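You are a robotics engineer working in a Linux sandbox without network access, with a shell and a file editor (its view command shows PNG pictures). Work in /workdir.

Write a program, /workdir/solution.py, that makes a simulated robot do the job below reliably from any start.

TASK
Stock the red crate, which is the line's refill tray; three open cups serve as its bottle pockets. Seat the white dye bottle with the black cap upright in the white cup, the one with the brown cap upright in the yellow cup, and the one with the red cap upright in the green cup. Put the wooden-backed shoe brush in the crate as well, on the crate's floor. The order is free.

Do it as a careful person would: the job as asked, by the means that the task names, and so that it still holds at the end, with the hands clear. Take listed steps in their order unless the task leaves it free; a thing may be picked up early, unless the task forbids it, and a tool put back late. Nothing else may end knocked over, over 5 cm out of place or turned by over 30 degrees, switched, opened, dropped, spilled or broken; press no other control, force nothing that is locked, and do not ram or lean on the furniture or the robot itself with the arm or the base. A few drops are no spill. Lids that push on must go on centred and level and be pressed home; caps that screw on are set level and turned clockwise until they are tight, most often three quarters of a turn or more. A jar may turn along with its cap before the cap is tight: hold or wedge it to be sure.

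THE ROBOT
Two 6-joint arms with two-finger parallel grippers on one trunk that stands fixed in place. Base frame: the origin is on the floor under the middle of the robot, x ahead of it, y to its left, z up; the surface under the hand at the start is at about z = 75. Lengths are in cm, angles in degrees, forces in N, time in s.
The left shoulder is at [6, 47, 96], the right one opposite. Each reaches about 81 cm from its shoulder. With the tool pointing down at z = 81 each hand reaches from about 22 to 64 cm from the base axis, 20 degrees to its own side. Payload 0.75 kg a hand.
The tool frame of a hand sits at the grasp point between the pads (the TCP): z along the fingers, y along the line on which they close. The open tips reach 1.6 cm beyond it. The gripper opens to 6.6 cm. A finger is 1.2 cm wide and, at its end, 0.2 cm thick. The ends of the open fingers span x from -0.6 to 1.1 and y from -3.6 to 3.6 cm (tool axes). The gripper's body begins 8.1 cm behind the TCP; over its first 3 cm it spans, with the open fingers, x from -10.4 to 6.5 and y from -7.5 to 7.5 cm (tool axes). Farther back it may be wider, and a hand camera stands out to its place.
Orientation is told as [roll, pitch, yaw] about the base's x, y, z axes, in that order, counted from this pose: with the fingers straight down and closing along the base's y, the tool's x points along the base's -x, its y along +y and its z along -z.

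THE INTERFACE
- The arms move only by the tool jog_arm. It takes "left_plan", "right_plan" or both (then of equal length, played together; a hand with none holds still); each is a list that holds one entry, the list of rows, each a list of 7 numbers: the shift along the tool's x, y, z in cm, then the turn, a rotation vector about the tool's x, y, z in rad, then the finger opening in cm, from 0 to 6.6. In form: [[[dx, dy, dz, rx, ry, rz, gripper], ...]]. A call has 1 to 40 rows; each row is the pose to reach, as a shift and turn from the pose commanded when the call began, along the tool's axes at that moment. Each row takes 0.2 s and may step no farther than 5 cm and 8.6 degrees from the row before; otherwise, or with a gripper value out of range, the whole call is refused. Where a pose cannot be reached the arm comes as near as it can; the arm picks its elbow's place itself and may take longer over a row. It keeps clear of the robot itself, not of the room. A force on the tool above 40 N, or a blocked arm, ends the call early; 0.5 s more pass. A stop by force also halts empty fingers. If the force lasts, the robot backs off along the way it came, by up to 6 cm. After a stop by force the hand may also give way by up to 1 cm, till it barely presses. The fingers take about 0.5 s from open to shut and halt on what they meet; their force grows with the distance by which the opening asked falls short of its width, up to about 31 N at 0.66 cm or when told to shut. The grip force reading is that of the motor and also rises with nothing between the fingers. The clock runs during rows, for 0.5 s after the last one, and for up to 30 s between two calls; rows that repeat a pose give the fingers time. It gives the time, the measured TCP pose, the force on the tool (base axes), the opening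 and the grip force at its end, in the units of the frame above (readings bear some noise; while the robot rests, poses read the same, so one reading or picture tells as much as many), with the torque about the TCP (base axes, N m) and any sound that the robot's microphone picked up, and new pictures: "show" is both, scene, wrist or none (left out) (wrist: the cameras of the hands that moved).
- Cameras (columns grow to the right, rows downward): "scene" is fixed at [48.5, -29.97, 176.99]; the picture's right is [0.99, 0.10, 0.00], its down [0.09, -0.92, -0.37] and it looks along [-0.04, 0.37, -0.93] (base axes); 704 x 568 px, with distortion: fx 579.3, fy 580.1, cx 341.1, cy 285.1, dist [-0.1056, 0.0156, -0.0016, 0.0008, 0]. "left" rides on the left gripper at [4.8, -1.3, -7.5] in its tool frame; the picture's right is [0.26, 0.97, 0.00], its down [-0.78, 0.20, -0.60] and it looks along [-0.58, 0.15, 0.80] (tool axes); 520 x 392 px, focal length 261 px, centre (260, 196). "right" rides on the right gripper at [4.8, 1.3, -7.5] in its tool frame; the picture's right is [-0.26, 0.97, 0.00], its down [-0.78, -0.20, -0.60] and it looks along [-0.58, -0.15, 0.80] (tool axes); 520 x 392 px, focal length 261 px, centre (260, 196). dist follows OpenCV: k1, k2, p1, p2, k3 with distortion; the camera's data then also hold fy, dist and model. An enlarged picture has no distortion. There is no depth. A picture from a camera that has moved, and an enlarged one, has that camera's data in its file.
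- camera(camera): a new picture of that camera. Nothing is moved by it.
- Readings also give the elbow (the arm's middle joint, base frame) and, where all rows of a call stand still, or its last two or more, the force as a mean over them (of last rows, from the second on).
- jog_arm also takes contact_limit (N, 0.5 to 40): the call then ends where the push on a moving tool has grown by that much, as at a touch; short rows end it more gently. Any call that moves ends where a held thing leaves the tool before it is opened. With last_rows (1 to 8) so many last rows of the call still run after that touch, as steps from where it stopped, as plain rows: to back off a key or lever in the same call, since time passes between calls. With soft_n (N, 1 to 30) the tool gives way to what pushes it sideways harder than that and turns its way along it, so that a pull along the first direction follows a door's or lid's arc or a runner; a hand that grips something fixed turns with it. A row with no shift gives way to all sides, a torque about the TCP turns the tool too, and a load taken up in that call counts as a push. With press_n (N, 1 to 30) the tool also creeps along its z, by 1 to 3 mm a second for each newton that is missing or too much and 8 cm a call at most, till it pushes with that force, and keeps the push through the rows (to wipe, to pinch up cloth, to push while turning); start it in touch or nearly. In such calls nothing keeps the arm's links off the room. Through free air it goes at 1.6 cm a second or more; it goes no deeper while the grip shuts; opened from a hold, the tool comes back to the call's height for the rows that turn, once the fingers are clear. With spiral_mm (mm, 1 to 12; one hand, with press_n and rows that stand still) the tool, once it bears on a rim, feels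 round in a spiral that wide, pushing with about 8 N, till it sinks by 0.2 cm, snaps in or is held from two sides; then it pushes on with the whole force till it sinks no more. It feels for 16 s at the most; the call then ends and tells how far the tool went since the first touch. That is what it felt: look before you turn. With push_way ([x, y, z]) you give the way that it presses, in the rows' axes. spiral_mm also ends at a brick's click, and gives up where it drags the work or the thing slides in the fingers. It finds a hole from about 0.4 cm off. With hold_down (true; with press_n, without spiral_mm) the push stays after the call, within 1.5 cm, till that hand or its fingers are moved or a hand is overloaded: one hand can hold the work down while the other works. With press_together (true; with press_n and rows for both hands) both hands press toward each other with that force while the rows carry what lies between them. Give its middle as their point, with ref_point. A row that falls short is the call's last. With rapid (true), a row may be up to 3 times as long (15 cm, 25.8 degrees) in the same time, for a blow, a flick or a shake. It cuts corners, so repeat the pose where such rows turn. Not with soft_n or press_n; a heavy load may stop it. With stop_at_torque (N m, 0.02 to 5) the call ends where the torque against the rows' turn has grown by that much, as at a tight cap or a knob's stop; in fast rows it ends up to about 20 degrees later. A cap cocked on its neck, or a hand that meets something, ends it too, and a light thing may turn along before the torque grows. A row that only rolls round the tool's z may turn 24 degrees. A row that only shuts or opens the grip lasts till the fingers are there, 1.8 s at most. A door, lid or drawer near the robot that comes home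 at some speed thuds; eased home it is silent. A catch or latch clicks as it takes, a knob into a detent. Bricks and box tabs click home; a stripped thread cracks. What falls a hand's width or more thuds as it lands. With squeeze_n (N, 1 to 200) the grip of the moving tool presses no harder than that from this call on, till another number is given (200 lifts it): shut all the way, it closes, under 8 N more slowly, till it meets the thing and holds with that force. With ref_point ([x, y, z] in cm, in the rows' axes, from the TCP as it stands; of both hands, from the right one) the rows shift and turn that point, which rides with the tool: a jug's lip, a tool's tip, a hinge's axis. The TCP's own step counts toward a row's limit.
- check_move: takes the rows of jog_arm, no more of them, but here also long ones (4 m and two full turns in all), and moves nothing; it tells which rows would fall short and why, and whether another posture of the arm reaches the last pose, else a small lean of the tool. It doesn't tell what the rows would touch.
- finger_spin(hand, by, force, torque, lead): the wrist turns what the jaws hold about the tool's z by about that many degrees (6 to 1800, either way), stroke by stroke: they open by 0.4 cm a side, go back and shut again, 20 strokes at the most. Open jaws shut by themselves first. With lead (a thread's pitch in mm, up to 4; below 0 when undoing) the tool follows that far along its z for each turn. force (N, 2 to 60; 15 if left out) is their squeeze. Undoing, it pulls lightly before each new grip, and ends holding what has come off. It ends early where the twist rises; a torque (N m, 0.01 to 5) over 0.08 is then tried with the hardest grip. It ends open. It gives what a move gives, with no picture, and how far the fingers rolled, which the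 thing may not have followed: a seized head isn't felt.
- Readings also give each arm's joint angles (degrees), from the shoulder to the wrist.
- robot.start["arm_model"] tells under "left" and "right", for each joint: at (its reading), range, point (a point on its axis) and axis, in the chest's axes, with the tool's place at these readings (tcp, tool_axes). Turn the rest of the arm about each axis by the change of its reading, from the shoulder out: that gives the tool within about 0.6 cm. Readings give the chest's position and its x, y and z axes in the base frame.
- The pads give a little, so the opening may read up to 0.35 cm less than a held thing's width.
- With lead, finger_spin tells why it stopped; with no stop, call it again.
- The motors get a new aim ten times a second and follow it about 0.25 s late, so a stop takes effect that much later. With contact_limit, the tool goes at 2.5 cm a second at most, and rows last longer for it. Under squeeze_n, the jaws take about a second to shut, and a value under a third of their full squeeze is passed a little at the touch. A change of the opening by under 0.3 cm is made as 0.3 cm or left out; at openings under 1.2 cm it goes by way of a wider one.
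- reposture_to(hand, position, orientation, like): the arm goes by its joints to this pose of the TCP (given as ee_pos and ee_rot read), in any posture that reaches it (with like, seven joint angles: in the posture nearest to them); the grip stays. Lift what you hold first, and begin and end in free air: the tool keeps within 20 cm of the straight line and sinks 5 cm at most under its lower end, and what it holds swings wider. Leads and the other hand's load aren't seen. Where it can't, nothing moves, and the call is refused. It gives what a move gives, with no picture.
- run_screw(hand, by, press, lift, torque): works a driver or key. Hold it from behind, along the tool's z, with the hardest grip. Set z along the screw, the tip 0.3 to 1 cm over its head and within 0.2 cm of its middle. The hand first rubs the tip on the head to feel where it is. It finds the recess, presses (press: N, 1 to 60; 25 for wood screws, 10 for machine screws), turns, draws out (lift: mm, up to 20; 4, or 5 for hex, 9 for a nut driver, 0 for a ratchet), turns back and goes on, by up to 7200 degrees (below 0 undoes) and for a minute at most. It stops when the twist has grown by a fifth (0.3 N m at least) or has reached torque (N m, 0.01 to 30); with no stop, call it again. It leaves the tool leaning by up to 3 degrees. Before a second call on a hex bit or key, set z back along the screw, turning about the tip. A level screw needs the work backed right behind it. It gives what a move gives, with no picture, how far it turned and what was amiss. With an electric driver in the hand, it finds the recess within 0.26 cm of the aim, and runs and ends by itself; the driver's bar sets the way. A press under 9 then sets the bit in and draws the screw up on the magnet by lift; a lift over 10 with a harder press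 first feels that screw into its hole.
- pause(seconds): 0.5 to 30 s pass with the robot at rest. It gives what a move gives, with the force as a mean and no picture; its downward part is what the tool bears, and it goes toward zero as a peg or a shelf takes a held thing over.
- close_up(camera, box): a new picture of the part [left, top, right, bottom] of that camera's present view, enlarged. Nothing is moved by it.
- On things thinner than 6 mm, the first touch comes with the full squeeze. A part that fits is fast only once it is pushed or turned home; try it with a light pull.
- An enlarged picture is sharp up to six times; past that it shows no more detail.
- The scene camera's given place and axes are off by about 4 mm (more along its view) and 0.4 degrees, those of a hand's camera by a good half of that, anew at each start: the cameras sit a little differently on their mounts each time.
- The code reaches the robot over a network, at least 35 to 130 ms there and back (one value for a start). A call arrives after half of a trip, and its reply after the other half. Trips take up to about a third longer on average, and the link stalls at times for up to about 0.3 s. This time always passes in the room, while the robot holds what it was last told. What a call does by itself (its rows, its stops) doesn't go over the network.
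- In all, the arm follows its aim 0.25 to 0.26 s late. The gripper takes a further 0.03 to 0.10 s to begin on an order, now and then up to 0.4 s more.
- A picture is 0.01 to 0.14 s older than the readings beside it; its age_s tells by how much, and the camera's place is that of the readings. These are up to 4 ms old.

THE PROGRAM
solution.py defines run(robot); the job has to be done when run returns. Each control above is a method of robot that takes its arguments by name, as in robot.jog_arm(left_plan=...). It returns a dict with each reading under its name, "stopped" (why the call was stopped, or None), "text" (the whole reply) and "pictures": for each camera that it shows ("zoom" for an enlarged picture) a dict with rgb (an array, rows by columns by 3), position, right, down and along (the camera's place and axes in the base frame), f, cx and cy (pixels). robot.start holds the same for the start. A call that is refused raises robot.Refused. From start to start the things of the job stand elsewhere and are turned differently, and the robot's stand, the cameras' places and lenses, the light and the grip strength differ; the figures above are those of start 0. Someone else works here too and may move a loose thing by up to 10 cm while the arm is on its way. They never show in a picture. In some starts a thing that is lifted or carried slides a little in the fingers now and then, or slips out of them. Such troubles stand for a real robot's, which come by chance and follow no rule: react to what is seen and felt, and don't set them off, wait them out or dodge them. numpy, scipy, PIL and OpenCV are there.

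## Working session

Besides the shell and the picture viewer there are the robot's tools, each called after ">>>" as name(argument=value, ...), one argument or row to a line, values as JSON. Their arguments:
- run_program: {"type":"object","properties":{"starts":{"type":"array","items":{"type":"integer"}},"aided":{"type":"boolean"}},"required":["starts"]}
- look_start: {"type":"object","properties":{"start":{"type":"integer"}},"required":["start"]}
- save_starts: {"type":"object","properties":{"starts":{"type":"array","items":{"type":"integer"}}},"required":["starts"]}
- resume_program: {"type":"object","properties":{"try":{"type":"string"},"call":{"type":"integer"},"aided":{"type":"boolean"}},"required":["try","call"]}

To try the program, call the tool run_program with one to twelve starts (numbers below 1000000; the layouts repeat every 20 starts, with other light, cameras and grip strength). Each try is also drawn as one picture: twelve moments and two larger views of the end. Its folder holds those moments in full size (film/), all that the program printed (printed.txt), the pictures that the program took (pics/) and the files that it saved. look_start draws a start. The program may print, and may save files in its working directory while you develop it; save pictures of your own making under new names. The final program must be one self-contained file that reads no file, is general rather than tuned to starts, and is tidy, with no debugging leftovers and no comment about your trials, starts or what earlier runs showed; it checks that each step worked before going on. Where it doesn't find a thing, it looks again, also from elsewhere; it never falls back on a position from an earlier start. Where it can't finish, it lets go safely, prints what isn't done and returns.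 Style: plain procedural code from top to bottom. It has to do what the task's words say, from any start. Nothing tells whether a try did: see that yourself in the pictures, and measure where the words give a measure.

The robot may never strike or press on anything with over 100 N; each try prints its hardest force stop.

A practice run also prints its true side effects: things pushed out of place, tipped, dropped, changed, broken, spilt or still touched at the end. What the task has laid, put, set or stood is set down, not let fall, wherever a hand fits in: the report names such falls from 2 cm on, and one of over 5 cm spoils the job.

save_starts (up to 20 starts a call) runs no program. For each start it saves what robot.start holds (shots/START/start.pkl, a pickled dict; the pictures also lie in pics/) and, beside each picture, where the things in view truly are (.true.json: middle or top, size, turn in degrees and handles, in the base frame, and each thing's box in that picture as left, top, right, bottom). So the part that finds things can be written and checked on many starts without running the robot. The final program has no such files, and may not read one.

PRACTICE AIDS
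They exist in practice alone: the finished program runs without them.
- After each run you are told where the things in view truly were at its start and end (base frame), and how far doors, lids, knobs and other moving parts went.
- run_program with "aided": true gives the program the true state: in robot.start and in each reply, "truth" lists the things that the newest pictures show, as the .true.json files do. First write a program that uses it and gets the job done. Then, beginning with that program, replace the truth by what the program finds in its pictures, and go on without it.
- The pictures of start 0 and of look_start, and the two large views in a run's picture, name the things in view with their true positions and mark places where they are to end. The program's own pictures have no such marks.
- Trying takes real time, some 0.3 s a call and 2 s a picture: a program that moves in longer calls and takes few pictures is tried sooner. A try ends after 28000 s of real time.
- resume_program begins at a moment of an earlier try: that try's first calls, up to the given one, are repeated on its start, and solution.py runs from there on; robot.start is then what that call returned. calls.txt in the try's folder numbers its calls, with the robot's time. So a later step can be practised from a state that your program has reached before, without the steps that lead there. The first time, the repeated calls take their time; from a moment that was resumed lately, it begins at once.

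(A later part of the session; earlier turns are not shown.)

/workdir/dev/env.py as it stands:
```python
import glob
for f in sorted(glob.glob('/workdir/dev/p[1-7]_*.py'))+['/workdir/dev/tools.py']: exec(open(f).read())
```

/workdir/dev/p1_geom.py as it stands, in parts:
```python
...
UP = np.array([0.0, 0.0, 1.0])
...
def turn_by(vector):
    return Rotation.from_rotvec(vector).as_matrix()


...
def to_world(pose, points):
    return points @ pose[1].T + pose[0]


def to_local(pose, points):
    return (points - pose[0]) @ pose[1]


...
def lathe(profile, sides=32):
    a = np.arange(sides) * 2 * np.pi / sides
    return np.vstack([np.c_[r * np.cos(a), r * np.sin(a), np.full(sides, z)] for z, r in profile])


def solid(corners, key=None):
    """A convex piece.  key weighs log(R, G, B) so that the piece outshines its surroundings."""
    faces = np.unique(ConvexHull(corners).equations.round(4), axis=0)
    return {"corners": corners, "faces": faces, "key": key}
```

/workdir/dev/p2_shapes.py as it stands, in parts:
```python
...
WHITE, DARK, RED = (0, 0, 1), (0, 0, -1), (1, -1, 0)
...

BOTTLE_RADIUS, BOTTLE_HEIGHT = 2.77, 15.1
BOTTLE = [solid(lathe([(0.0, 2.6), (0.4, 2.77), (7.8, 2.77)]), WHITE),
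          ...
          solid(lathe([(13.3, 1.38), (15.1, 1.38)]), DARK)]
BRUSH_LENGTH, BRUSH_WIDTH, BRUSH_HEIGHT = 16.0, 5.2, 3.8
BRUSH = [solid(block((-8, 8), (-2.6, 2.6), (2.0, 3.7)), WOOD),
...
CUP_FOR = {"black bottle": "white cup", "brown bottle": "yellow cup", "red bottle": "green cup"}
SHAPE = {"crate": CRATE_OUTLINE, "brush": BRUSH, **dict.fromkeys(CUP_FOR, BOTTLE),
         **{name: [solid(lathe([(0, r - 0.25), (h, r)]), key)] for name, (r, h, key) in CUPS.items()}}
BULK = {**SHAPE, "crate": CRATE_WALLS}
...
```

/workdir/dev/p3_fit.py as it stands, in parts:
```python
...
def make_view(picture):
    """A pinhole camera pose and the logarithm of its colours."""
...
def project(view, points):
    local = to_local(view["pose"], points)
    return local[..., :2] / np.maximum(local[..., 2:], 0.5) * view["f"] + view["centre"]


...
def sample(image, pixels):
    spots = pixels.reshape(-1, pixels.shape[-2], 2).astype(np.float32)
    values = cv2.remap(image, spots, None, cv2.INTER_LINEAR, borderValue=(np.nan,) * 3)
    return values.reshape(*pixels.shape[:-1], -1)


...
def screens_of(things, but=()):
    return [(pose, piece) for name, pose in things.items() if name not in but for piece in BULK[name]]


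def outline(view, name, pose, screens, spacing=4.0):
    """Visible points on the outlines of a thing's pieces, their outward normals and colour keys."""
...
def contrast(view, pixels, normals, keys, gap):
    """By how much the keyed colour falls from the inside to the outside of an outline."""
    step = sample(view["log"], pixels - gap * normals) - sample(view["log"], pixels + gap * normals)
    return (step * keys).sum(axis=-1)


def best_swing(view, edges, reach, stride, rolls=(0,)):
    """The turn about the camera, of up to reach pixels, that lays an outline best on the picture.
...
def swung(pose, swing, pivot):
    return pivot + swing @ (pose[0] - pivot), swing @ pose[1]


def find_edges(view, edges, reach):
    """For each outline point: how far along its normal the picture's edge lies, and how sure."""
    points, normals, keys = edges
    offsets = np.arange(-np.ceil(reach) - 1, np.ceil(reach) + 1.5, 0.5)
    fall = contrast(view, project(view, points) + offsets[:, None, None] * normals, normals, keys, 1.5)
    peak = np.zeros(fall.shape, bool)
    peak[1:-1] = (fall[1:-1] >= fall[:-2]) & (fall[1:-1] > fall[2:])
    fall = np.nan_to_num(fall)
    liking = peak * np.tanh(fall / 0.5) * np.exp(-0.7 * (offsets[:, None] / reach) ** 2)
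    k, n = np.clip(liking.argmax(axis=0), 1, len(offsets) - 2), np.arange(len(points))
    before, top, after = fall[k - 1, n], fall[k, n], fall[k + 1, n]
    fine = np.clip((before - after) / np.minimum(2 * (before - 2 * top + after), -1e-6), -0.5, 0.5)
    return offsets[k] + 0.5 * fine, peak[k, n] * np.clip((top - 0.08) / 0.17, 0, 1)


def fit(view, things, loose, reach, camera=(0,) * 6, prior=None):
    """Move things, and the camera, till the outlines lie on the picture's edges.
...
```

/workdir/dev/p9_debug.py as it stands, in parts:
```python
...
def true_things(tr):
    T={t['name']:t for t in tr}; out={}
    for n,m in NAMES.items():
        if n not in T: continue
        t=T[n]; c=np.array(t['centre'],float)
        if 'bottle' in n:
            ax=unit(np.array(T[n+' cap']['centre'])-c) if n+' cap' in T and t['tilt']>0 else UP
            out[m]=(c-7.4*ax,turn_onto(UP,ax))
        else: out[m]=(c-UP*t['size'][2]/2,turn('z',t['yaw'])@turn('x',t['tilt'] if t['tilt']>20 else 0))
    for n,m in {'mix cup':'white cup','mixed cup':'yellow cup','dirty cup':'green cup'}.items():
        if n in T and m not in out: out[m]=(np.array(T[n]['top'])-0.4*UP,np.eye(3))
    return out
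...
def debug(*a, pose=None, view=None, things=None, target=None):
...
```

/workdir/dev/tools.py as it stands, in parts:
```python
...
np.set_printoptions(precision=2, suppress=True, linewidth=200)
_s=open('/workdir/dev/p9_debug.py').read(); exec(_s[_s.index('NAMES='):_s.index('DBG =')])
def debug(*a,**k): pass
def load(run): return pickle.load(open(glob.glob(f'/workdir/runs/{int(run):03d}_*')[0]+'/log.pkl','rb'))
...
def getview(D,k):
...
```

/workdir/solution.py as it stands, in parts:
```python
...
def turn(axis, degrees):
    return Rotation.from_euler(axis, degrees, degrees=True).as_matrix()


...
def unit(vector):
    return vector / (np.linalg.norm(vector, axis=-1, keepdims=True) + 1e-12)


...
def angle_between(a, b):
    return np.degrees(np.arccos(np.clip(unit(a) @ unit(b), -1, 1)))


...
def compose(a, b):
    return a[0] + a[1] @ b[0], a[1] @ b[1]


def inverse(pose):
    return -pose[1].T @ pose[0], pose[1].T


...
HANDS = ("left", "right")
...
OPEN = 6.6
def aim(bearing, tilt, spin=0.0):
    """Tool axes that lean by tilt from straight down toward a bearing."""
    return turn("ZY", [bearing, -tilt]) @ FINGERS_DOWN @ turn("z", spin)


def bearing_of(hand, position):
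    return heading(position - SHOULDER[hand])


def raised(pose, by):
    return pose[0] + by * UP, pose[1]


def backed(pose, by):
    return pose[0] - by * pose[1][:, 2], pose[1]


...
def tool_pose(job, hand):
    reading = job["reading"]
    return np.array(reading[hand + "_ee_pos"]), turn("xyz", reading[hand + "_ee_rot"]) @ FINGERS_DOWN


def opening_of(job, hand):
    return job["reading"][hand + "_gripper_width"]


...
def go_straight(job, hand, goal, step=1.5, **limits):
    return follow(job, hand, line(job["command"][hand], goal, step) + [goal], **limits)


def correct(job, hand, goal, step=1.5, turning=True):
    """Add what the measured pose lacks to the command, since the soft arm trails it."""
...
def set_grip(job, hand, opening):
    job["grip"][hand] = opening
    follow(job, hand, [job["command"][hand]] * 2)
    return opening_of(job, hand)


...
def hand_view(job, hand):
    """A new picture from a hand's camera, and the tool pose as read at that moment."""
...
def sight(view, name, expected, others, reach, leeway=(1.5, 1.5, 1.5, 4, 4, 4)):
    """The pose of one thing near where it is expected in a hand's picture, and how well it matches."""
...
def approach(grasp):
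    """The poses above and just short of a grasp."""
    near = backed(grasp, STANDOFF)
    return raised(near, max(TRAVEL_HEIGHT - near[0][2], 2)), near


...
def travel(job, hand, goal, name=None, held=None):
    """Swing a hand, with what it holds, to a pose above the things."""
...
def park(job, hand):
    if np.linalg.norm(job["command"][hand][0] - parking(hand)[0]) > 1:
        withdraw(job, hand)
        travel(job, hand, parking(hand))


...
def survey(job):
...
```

View /workdir/my/v.png

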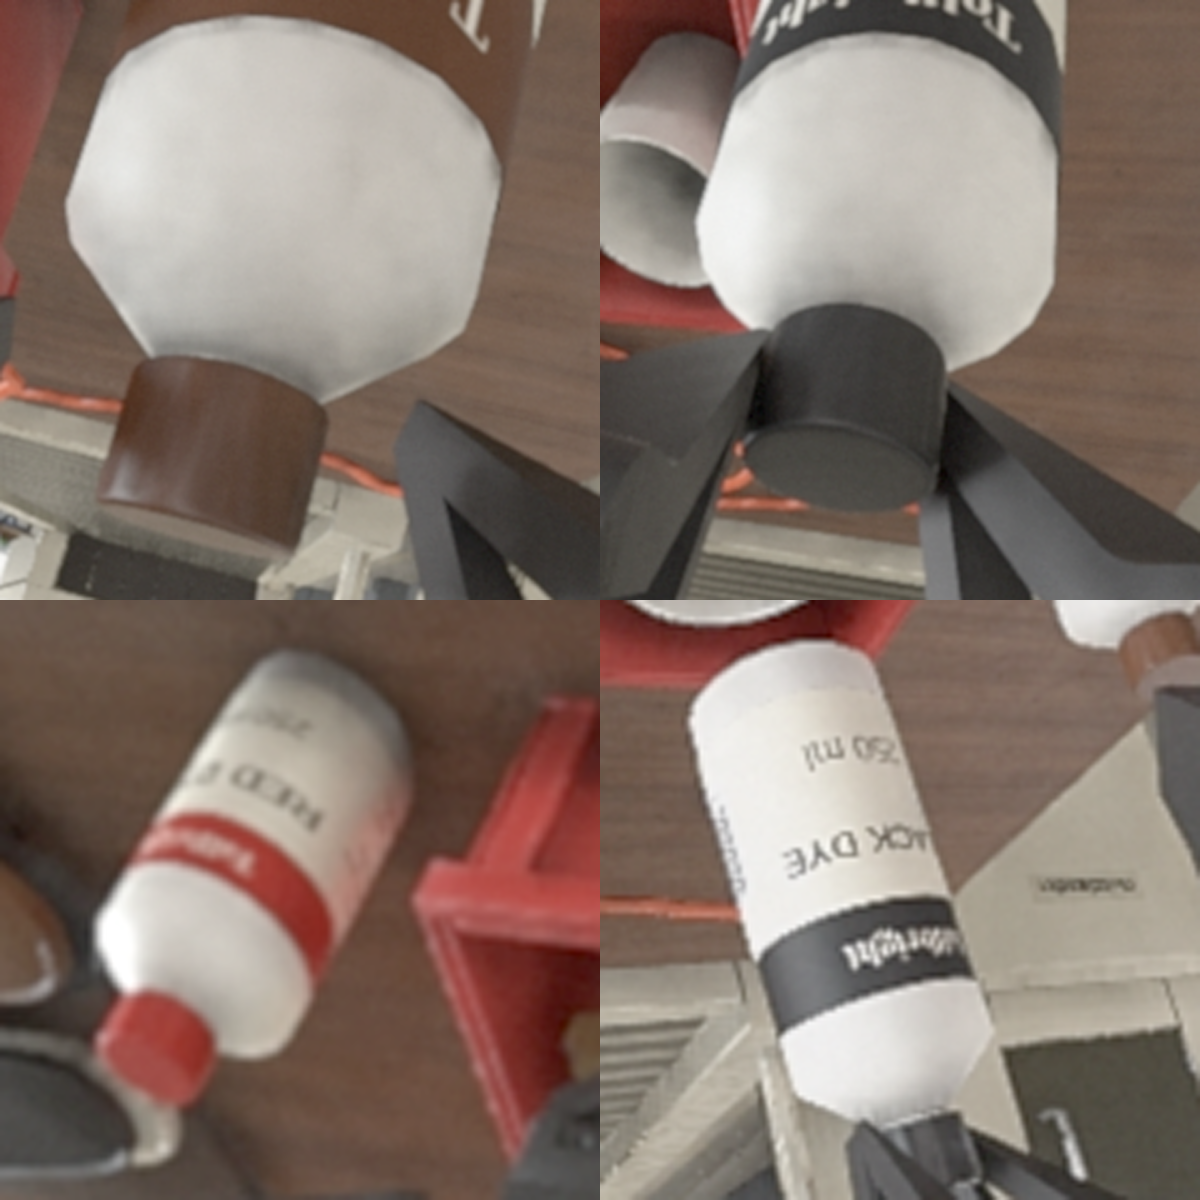

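```bash
cd /workdir; cat > /tmp/cal.py <<'E'
exec(open('dev/env.py').read())
from scipy.optimize import least_squares
D=load(8); items=[]
T0=true_things(D['calls'][0][2]['truth'])
for k in (16,17,18,19,25,26,27,20,21):
    view,v=getview(D,k); items.append([view,v['name'],dict(v['things'])])
view,v=getview(D,6); th=dict(v['things']); th['red bottle']=T0['red bottle']; items.append([view,'red bottle',th])
for c in D['calls'][:8]:
    if c[0]=='close_up':
        view=make_view(c[2]['pictures']['zoom'])
        for n in CUP_FOR:
            e=outline(view,n,T0[n],screens_of(T0,but=[n]))
            if len(e[0])>60 and view['f']>2000:
                sw,sc=best_swing(view,e,40,3); th=dict(T0); th[n]=swung(T0[n],sw,view['pose'][0]); items.append([view,n,th])
def setp(p):
    R=2.75; b1,b2,sh,nr,cr,cz,br=p
    B=[solid(lathe([(0.0,R-0.1),(0.2,R),(b1,R)]),WHITE),solid(lathe([(b1,R+br),(b2,R+br)])),solid(lathe([(b2,R),(sh,R),(cz,nr)]),WHITE),solid(lathe([(cz,cr),(15.1,cr)]),DARK)]
    for n in CUP_FOR: SHAPE[n]=B; BULK[n]=B
p=np.array([7.8,9.9,11.5,1.2,1.38,13.2,0.0]); setp(p)
def lee(view): return (1,1,1,4,4,4) if view['f']<400 else (1,1,0.01,0.01,0.01,0.01)
for it in range(4):
    obs=[]
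    for I in items:
        view,n,th=I; I[2],m,_=fit(view,th,{n:lee(view)},6); th=I[2]
        e=outline(view,n,th[n],screens_of(th,but=[n])); g,w=find_edges(view,e,6)
        ok=w>0.6; u=(project(view,e[0])+g[:,None]*e[1])[ok]; loc=to_local(th[n],e[0][ok])
        piece=np.where(e[2][ok][:,2]<0,3,np.where(loc[:,2]<p[0]+0.5,0,2))
        obs.append((u,piece,e[1][ok]))
        if it in(0,3): print(n,int(view['f']),len(u),round(m[n],2),'rms %.2f'%np.sqrt(np.mean(np.clip(g[ok],-4,4)**2)),'mean %.2f'%g[ok].mean())
    def res(x):
        R=2.75; b1,b2,sh,nr,cr,cz=x[:6]; out=[]
        pcs={0:lathe([(0.0,R-0.1),(0.2,R),(b1,R)]),2:lathe([(b2,R),(sh,R),(cz,nr)]),3:lathe([(cz,cr),(15.1,cr)])}
        for i,(I,(u,piece,nrm)) in enumerate(zip(items,obs)):
            view,n,th=I; d=x[7+6*i:13+6*i]; pose=(th[n][0]+d[:3],turn_by(np.radians(d[3:]))@th[n][1])
            r=np.zeros(len(u))
            for k,c in pcs.items():
                s=piece==k
                if s.any():
                    eq=ConvexHull(project(view,to_world(pose,c))).equations
                    r[s]=(u[s]@eq[:,:2].T+eq[:,2]).max(1)-x[6]*(1 if k!=3 else -1)*(1 if view['f']<400 else 1)
            out+=[r,d/np.array(lee(view))*0.5]
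        return np.concatenate(out+[[(cz-13.2)*20,(cr-1.37)*20]])
    x0=np.r_[p[:6],0,np.zeros(6*len(items))]
    s=least_squares(res,x0,loss='soft_l1',f_scale=0.7,max_nfev=8,diff_step=None,x_scale=1.0)
    p[:6]=s.x[:6]; print(p[:6].round(3),'bias',s.x[6].round(2),s.cost); setp(p)
    for i,I in enumerate(items):
        d=s.x[7+6*i:13+6*i]; I[2][I[1]]=(I[2][I[1]][0]+d[:3],turn_by(np.radians(d[3:]))@I[2][I[1]][1])
for k,I in zip((16,17,18,19,25,26,27),items):
    view=I[0]; cap=to_world(I[2][I[1]],np.array([0,0,14.15])); print(k,'cap in tool',to_local(view['tool'],cap),'tilt',np.degrees(np.cross(UP,I[2][I[1]][1][:,2]))[:2])
E
python3 /tmp/cal.py
```

```text
black bottle 261 89 0.94 rms 0.76 mean -0.13
black bottle 261 116 0.92 rms 1.06 mean 0.01
black bottle 261 131 0.85 rms 1.25 mean -0.03
black bottle 261 111 0.92 rms 0.80 mean 0.01
brown bottle 261 57 0.95 rms 0.97 mean -0.41
brown bottle 261 105 0.78 rms 1.71 mean 0.47
brown bottle 261 134 0.71 rms 1.99 mean 0.77
black bottle 261 73 0.89 rms 1.30 mean 0.35
black bottle 261 65 0.94 rms 1.02 mean 0.37
red bottle 261 64 0.83 rms 1.40 mean 0.48
black bottle 2311 160 0.73 rms 1.67 mean 0.68
brown bottle 2311 166 0.72 rms 1.74 mean 0.79
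red bottle 2268 222 0.66 rms 1.89 mean 0.87
[ 7.76  9.96 11.48  0.75  1.38 13.16] bias 1.1 382.2344238626513
[ 7.76  9.95 11.42  0.88  1.4  13.09] bias 1.63 236.28660162731177
[ 7.74  9.92 11.41  0.86  1.38 13.04] bias 1.22 272.3581024191897
black bottle 261 88 0.93 rms 0.68 mean -0.16
black bottle 261 111 0.96 rms 0.80 mean -0.06
black bottle 261 127 0.93 rms 0.69 mean -0.09
black bottle 261 109 0.95 rms 0.71 mean -0.10
brown bottle 261 56 0.96 rms 0.56 mean -0.17
brown bottle 261 103 0.97 rms 0.28 mean 0.04
brown bottle 261 133 0.99 rms 0.39 mean 0.05
black bottle 261 74 0.95 rms 1.02 mean 0.31
black bottle 261 69 0.95 rms 0.88 mean 0.39
red bottle 261 62 0.95 rms 0.79 mean 0.13
black bottle 2311 158 0.55 rms 1.97 mean 0.64
brown bottle 2311 167 0.59 rms 2.09 mean 0.67
red bottle 2268 223 0.64 rms 2.02 mean 0.84
[ 7.79  9.99 11.47  0.9   1.39 13.11] bias 1.5 218.9023025216483
16 cap in tool [0.25 0.08 8.25] tilt [4.2  0.91]
17 cap in tool [-0.49 -0.18  3.33] tilt [3.76 0.93]
18 cap in tool [-0.23  0.03  0.25] tilt [3.55 0.87]
19 cap in tool [0.17 0.28 0.67] tilt [2.11 4.21]
25 cap in tool [ 0.83 -0.25  8.41] tilt [4.2 0.9]
26 cap in tool [-0.98 -0.41  3.37] tilt [4.28 1.14]
27 cap in tool [-0.02  0.16 -0.29] tilt [4.13 1.33]
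```

```bash
cd /workdir; python3 - <<'E'
def sub(f,a,b):
    s=open(f).read(); assert s.count(a)==1,(f,a,s.count(a)); open(f,'w').write(s.replace(a,b))
f='dev/p3_fit.py'
sub(f,'''    fall = contrast(view, project(view, points) + offsets[:, None, None] * normals, normals, keys, 1.5)
''','''    spots = project(view, points) + offsets[:, None, None] * normals
    inside, outside = (np.exp(sample(view["log"], spots + gap * normals)) for gap in (-1.25, 1.25))
    # One brightness for the whole search line, or edges would shift toward their dark side.
    level = np.nansum(inside + outside, axis=0) / np.maximum(np.isfinite(inside + outside).sum(axis=0) * 2, 1)
    fall = ((inside - outside) / (level + 1e-6) * keys).sum(axis=-1)
''')
E
sed -i 's/p=np.array(\[7.8,9.9,11.5,1.2,1.38,13.2,0.0\])/p=np.array([7.8,10,11.5,0.9,1.38,13.15,0.0])/' /tmp/cal.py; python3 /tmp/cal.py | tail -26
```

```text
brown bottle 2311 165 0.63 rms 1.77 mean 0.66
red bottle 2268 223 0.75 rms 1.59 mean 0.88
[ 7.49 10.03 11.49  0.87  1.41 13.16] bias 1.49 199.75924905246305
[ 7.5   9.99 11.47  0.86  1.4  13.13] bias 1.18 200.16006068752884
[ 7.5   9.97 11.45  0.86  1.4  13.1 ] bias 1.18 200.72810889578003
black bottle 261 87 1.0 rms 0.56 mean -0.12
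black bottle 261 109 0.98 rms 0.54 mean -0.07
black bottle 261 125 0.94 rms 0.62 mean -0.07
black bottle 261 108 0.94 rms 0.58 mean -0.09
brown bottle 261 55 1.0 rms 0.49 mean -0.15
brown bottle 261 100 1.0 rms 0.27 mean 0.03
brown bottle 261 131 1.0 rms 0.36 mean 0.04
black bottle 261 69 0.95 rms 0.59 mean 0.26
black bottle 261 66 0.97 rms 0.77 mean 0.36
red bottle 261 62 0.98 rms 0.75 mean 0.22
black bottle 2311 155 0.62 rms 1.83 mean 0.35
brown bottle 2311 164 0.62 rms 1.93 mean 0.65
red bottle 2268 222 0.68 rms 1.75 mean 0.76
[ 7.5   9.96 11.44  0.87  1.4  13.09] bias 1.24 203.11881140437495
16 cap in tool [0.21 0.08 8.3 ] tilt [4.39 1.04]
17 cap in tool [-0.53 -0.18  3.38] tilt [3.82 1.2 ]
18 cap in tool [-0.26  0.05  0.28] tilt [3.6  1.18]
19 cap in tool [0.14 0.27 0.68] tilt [2.3  4.36]
25 cap in tool [ 0.81 -0.26  8.43] tilt [4.28 0.93]
26 cap in tool [-1.01 -0.41  3.39] tilt [4.28 1.01]
27 cap in tool [-0.04  0.16 -0.31] tilt [4.09 1.07]
```

```bash
cd /workdir; sed -i 's/R=2.75/R=2.78/g; s/-x\[6\]\*(1 if k!=3 else -1)\*(1 if view\[.f.\]<400 else 1)/-x[6]*(1 if k!=3 else -1)*(1 if view["f"]<400 else 0)/' /tmp/cal.py; python3 /tmp/cal.py | tail -24;  sed -i 's/(1 if view\["f"\]<400 else 0)/0/' /tmp/cal.py; python3 /tmp/cal.py | tail -21
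```

```text
[ 8.5  10.08 11.64  0.96  1.35 13.23] bias 0.7 251.59954057359704
[ 7.51 10.09 11.66  0.97  1.35 13.24] bias 0.79 253.86113767452608
[30.98 10.09 11.66  0.97  1.35 13.25] bias 0.78 214.01947814756588
black bottle 261 87 0.37 rms 2.01 mean 0.27
black bottle 261 76 0.55 rms 1.39 mean -0.48
black bottle 261 70 0.86 rms 0.88 mean -0.21
black bottle 261 66 0.97 rms 0.39 mean 0.04
brown bottle 261 53 0.28 rms 1.67 mean -0.34
brown bottle 261 97 0.57 rms 1.34 mean -0.30
brown bottle 261 97 0.72 rms 0.97 mean -0.16
black bottle 261 96 0.64 rms 1.74 mean 0.79
black bottle 261 84 0.57 rms 1.76 mean 0.85
red bottle 261 65 0.8 rms 1.37 mean 0.29
black bottle 2311 116 0.48 rms 1.57 mean -0.03
brown bottle 2311 122 0.52 rms 1.31 mean 0.20
red bottle 2268 122 0.48 rms 1.28 mean -0.37
[29.34 10.09 11.66  0.97  1.37 13.17] bias -0.35 5599.127949703503
16 cap in tool [0.5  0.19 8.17] tilt [ 1.14 -3.9 ]
17 cap in tool [-0.48 -0.27  3.49] tilt [ 4.19 -2.42]
18 cap in tool [ 0.7  -0.16  0.64] tilt [  3.17 -13.2 ]
19 cap in tool [2.59 0.07 1.64] tilt [ -5.04 -20.65]
25 cap in tool [ 1.03 -0.2   8.15] tilt [ 2.1  -1.43]
26 cap in tool [-1.02 -0.31  3.63] tilt [3.91 3.06]
27 cap in tool [ 0.73  0.4  -0.22] tilt [ -3.38 -11.68]
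black bottle 261 106 0.56 rms 1.91 mean -0.34
black bottle 261 133 0.58 rms 1.62 mean -0.64
black bottle 261 130 0.63 rms 1.36 mean -0.23
black bottle 261 122 0.75 rms 1.38 mean -0.09
brown bottle 261 48 0.34 rms 1.53 mean -0.83
brown bottle 261 103 0.58 rms 1.31 mean -0.49
brown bottle 261 123 0.67 rms 1.29 mean -0.31
black bottle 261 81 0.81 rms 1.03 mean 0.03
black bottle 261 71 0.76 rms 1.13 mean -0.00
red bottle 261 68 0.78 rms 1.36 mean -0.08
black bottle 2311 132 0.5 rms 1.48 mean 0.11
brown bottle 2311 143 0.57 rms 1.32 mean 0.21
red bottle 2268 170 0.69 rms 1.53 mean -0.14
[14.64 10.03 11.6   0.97  1.33 13.2 ] bias -0.0 6246.159828226592
16 cap in tool [0.27 0.17 8.61] tilt [ 3.83 -0.06]
17 cap in tool [-0.66 -0.15  3.78] tilt [4.58 2.26]
18 cap in tool [-0.24  0.06  0.43] tilt [3.57 0.28]
19 cap in tool [0.15 0.27 0.77] tilt [2.14 3.18]
25 cap in tool [ 0.77 -0.17  8.33] tilt [2.6  1.57]
26 cap in tool [-0.89 -0.4   3.55] tilt [ 4.55 -0.19]
27 cap in tool [ 0.12  0.09 -0.28] tilt [ 4.69 -2.84]
```

```bash
cd /workdir; sed -i 's/\[\[(cz-13.2)\*20,/[[(b1-7.8)*300,(cz-13.2)*20,/' /tmp/cal.py; python3 /tmp/cal.py | tail -21
```

```text
black bottle 261 89 1.0 rms 0.38 mean -0.00
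black bottle 261 113 0.99 rms 0.43 mean 0.07
black bottle 261 126 0.94 rms 0.62 mean 0.07
black bottle 261 111 0.96 rms 0.54 mean 0.04
brown bottle 261 57 1.0 rms 0.32 mean -0.05
brown bottle 261 102 0.99 rms 0.35 mean 0.08
brown bottle 261 133 0.99 rms 0.36 mean 0.05
black bottle 261 71 0.94 rms 0.79 mean 0.22
black bottle 261 64 0.96 rms 0.76 mean 0.23
red bottle 261 63 0.98 rms 0.75 mean -0.10
black bottle 2311 155 0.85 rms 1.09 mean 0.35
brown bottle 2311 168 0.92 rms 0.93 mean 0.34
red bottle 2268 227 0.97 rms 0.97 mean 0.30
[ 7.8  10.03 11.6   0.98  1.34 13.18] bias -21.71 235.93154801622248
16 cap in tool [0.29 0.07 8.2 ] tilt [4.48 0.87]
17 cap in tool [-0.47 -0.18  3.38] tilt [3.98 1.33]
18 cap in tool [-0.22  0.05  0.37] tilt [3.71 1.35]
19 cap in tool [0.19 0.26 0.75] tilt [2.43 4.36]
25 cap in tool [ 0.88 -0.26  8.36] tilt [4.43 1.31]
26 cap in tool [-0.95 -0.39  3.43] tilt [4.49 2.12]
27 cap in tool [-0.01  0.18 -0.16] tilt [4.31 2.44]
```

```bash
cd /workdir; python3 - <<'E'
def sub(f,a,b):
    s=open(f).read(); assert s.count(a)==1,(f,a,s.count(a)); open(f,'w').write(s.replace(a,b))
f='dev/p2_shapes.py'
s=open(f).read()
a=s.index('BOTTLE_RADIUS'); b=s.index('BRUSH_LENGTH')
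s=s[:a]+'''BOTTLE_RADIUS, BOTTLE_HEIGHT = 2.79, 15.1
BOTTLE = [solid(lathe([(0.0, 2.7), (0.2, 2.79), (7.8, 2.79)]), WHITE),
          solid(lathe([(7.8, 2.79), (10.03, 2.79)])),
          solid(lathe([(10.03, 2.79), (11.6, 2.79), (13.18, 0.98)]), WHITE),
          solid(lathe([(13.18, 1.35), (15.1, 1.35)]), DARK)]
'''+s[b:]
open(f,'w').write(s)
sub('dev/p9_debug.py',"ax=unit(np.array(T[n+' cap']['centre'])-c) if n+' cap' in T and t['tilt']>0 else UP","ax=unit(np.array(T[n+' cap']['centre'])-c) if n+' cap' in T and t['tilt']>0 else (UP if t['tilt']<45 else turn('z',t['yaw']-90)[:,0])")
E
cat > dev/e5.py <<'E'

def run(robot):
    start = robot.start
    job = {"robot": robot, "reading": start, "grip": dict.fromkeys(HANDS, OPEN), "things": {}}
    views = {hand: make_view(start["pictures"][hand]) for hand in HANDS}
    job["command"] = {hand: tool_pose(job, hand) for hand in HANDS}
    job["mount"] = {hand: compose(inverse(tool_pose(job, hand)), views[hand]["pose"]) for hand in HANDS}
    job["zoomed"] = True
    for hand in HANDS: park(job, hand)
    CAP = np.array([0, 0, 14.15])
    for hand, name, tilt in (("right", "red bottle", 45), ("left", "black bottle", 35)):
        survey(job)
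        pose = job["things"][name]
        axes = aim(bearing_of(hand, pose[0]), tilt)
        above, near = approach((pose[0] + CAP, axes))
        travel(job, hand, above); go_straight(job, hand, near, 2.5)
        for dx, dz in ((0, .7), (.5, .7), (-.5, .7), (0, .3), (0, 1.1), (.9, .7), (-.9, .7), (0, 1.5), (0, -.1), (0, -.6)):
            for look, back in enumerate((2.0, 0, 0, 0, 0)):
                view, now = hand_view(job, hand)
                pose, match = sight(view, name, pose, {}, 40)
                cap = to_local(now, to_world(pose, CAP))
                if match < 0.5: break
                if look > 1 and np.all(np.abs(cap - [dx, 0, dz]) < 0.15) or look == 4: break
                correct(job, hand, backed((to_world(pose, CAP) - axes @ [dx, 0, dz], axes), back), turning=False)
            if match < 0.5: break
            width = set_grip(job, hand, 0.0); force = job["reading"][hand + "_grip_force"]
            view, now2 = hand_view(job, hand); p2, m2 = sight(view, name, pose, {}, 20)
            debug("closed", name, (dx, dz), look, cap, "w", width, force, to_local(now2, to_world(p2, CAP)), "moved", to_local(now, now2[0]), "tilt", round(angle_between(p2[1][:, 2], pose[1][:, 2]), 1), pose=(name, p2), view=view)
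            c0 = job["command"][hand]
            go_straight(job, hand, raised(c0, 4.5), 1.0)
            view, now3 = hand_view(job, hand); p3, m3 = sight(view, name, compose(now3, compose(inverse(now2), p2)), {}, 20)
            debug("   up", round(now3[0][2] - now2[0][2], 1), "w", opening_of(job, hand), to_local(now3, to_world(p3, CAP)), "rot", np.degrees(np.cross(now2[1].T @ p2[1][:, 2], now3[1].T @ p3[1][:, 2])), pose=(name, p3), view=view)
            go_straight(job, hand, raised(c0, -0.5), 0.7)
            set_grip(job, hand, OPEN)
            go_straight(job, hand, backed(raised(c0, 1.5), 4), 1.5)
        park(job, hand)
E
cd dev; cat p1_* p2_* p3_* p5_* p6_* p7_* p8_* e5.py p9_* > ../solution.py
```

```text
(no output)
```

>>> run_program(
  starts=[0,3,7],
  aided=true,
)

```text
start 0: the program ran to its end; ended at 288 s after 280 calls; force stops 0; side effects: none; picture: runs/009_start0/film.png
truly, at the start (base frame, cm): black dye bottle middle [46.0, 31.0, 82.4], turned -90.0 degrees; mix cup top [60.0, 16.0, 75.8], turned -90.0 degrees; brown dye bottle middle [59.0, 31.0, 82.4], turned -90.0 degrees; mixed cup top [60.0, 5.0, 75.8], turned -90.0 degrees; red dye bottle middle [43.0, -21.0, 82.4], turned -90.0 degrees; dirty cup top [60.0, -6.0, 75.8], turned -90.0 degrees; shoe brush middle [60.0, -22.0, 76.9], turned 0.0 degrees; reject crate middle [54.0, 5.0, 80.0], turned -90.0 degrees; red dye bottle cap middle [43.0, -21.0, 89.2], turned -90.0 degrees; black dye bottle cap middle [46.0, 31.0, 89.2], turned -90.0 degrees; used glue cup middle [60.0, -6.0, 79.4], turned -90.0 degrees; batch cup middle [60.0, 5.0, 79.9], turned -90.0 degrees; brown dye bottle cap middle [59.0, 31.0, 89.2], turned -90.0 degrees
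truly, at the end (base frame, cm): black dye bottle middle [44.0, 28.9, 82.4], turned -105.0 degrees; mix cup top [60.0, 16.0, 75.8], turned -90.0 degrees; brown dye bottle middle [59.0, 31.0, 82.4], turned -90.0 degrees; mixed cup top [60.0, 5.0, 75.8], turned -90.0 degrees; red dye bottle middle [45.7, -18.1, 82.4], turned -98.0 degrees; dirty cup top [60.0, -6.0, 75.8], turned -90.0 degrees; shoe brush middle [60.0, -22.0, 76.9], turned 0.0 degrees; reject crate middle [54.0, 5.0, 80.0], turned -90.0 degrees; black dye bottle cap middle [44.0, 28.9, 89.2], turned -98.0 degrees; outsole middle [50.4, -48.0, 78.6], turned -86.0 degrees; outsole middle [50.4, -47.0, 77.3], turned -90.0 degrees

start 3: the program ran to its end; ended at 294 s after 288 calls; force stops 0; side effects: none; picture: runs/009_start3/film.png
truly, at the start (base frame, cm): black dye bottle middle [36.0, 31.0, 82.4], turned -90.0 degrees; mix cup top [50.0, 16.0, 75.8], turned -90.0 degrees; brown dye bottle middle [49.0, 31.0, 82.4], turned -90.0 degrees; mixed cup top [50.0, 5.0, 75.8], turned -90.0 degrees; red dye bottle middle [33.0, -21.0, 82.4], turned -90.0 degrees; dirty cup top [50.0, -6.0, 75.8], turned -90.0 degrees; shoe brush middle [50.0, -22.0, 76.9], turned 0.0 degrees; reject crate middle [44.0, 5.0, 80.0], turned -90.0 degrees; red dye bottle cap middle [33.0, -21.0, 89.2], turned -90.0 degrees; black dye bottle cap middle [36.0, 31.0, 89.2], turned -90.0 degrees; used glue cup middle [50.0, -6.0, 79.4], turned -90.0 degrees; batch cup middle [50.0, 5.0, 79.9], turned -90.0 degrees; brown dye bottle cap middle [49.0, 31.0, 89.2], turned -90.0 degrees; mixing cup middle [50.0, 16.0, 79.9], turned -90.0 degrees
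truly, at the end (base frame, cm): black dye bottle middle [41.9, 30.1, 82.4], turned -159.0 degrees; mix cup top [50.0, 16.0, 75.8], turned -90.0 degrees; brown dye bottle middle [49.0, 31.0, 82.4], turned -90.0 degrees; mixed cup top [50.0, 5.0, 75.8], turned -90.0 degrees; red dye bottle middle [37.0, -17.8, 82.4], turned -90.0 degrees; dirty cup top [50.0, -6.0, 75.8], turned -90.0 degrees; shoe brush middle [50.0, -22.0, 76.9], turned 0.0 degrees; reject crate middle [44.0, 5.0, 80.0], turned -90.0 degrees; outsole middle [40.4, -48.0, 78.6], turned -86.0 degrees; outsole middle [40.4, -47.0, 77.3], turned -90.0 degrees; black dye bottle cap middle [41.9, 30.1, 89.2], turned -159.0 degrees; brown dye bottle cap middle [49.0, 31.0, 89.2], turned -90.0 degrees; pattern board middle [46.0, -51.0, 75.8], turned -88.0 degrees; outsole middle [52.3, -50.9, 78.6], turned -79.0 degrees; outsole middle [52.4, -50.0, 77.3], turned -82.0 degrees; red dye bottle cap middle [37.0, -17.8, 89.2], turned -90.0 degrees

start 7: the program ran to its end; ended at 301 s after 286 calls; force stops 0; side effects: none; picture: runs/009_start7/film.png
truly, at the start (base frame, cm): black dye bottle middle [41.0, 21.0, 82.4], turned -90.0 degrees; mix cup top [55.0, 6.0, 75.8], turned -90.0 degrees; brown dye bottle middle [54.0, 21.0, 82.4], turned -90.0 degrees; mixed cup top [55.0, -5.0, 75.8], turned -90.0 degrees; red dye bottle middle [38.0, -31.0, 82.4], turned -90.0 degrees; dirty cup top [55.0, -16.0, 75.8], turned -90.0 degrees; shoe brush middle [55.0, -32.0, 76.9], turned 0.0 degrees; reject crate middle [49.0, -5.0, 80.0], turned -90.0 degrees; black dye bottle cap middle [41.0, 21.0, 89.2], turned -90.0 degrees; red dye bottle cap middle [38.0, -31.0, 89.2],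 turned -90.0 degrees; brown dye bottle cap middle [54.0, 21.0, 89.2], turned -90.0 degrees; mixing cup middle [55.0, 6.0, 79.9], turned -90.0 degrees; batch cup middle [55.0, -5.0, 79.9], turned -90.0 degrees; used glue cup middle [55.0, -16.0, 79.4], turned -90.0 degrees
truly, at the end (base frame, cm): black dye bottle middle [42.5, 16.1, 82.4], turned -85.0 degrees; mix cup top [54.7, 5.5, 75.8], turned -89.0 degrees; brown dye bottle middle [54.0, 21.0, 82.4], turned -90.0 degrees; mixed cup top [54.9, -5.5, 75.8], turned -89.0 degrees; red dye bottle middle [41.6, -31.2, 82.4], turned -90.0 degrees; dirty cup top [55.1, -16.5, 75.8], turned -89.0 degrees; shoe brush middle [55.0, -32.0, 76.9], turned 0.0 degrees; reject crate middle [48.9, -5.7, 80.0], turned -89.0 degrees; red dye bottle cap middle [41.6, -31.2, 89.2], turned -90.0 degrees; outsole middle [45.4, -58.0, 78.6], turned -86.0 degrees; outsole middle [45.4, -57.0, 77.3], turned -90.0 degrees
```

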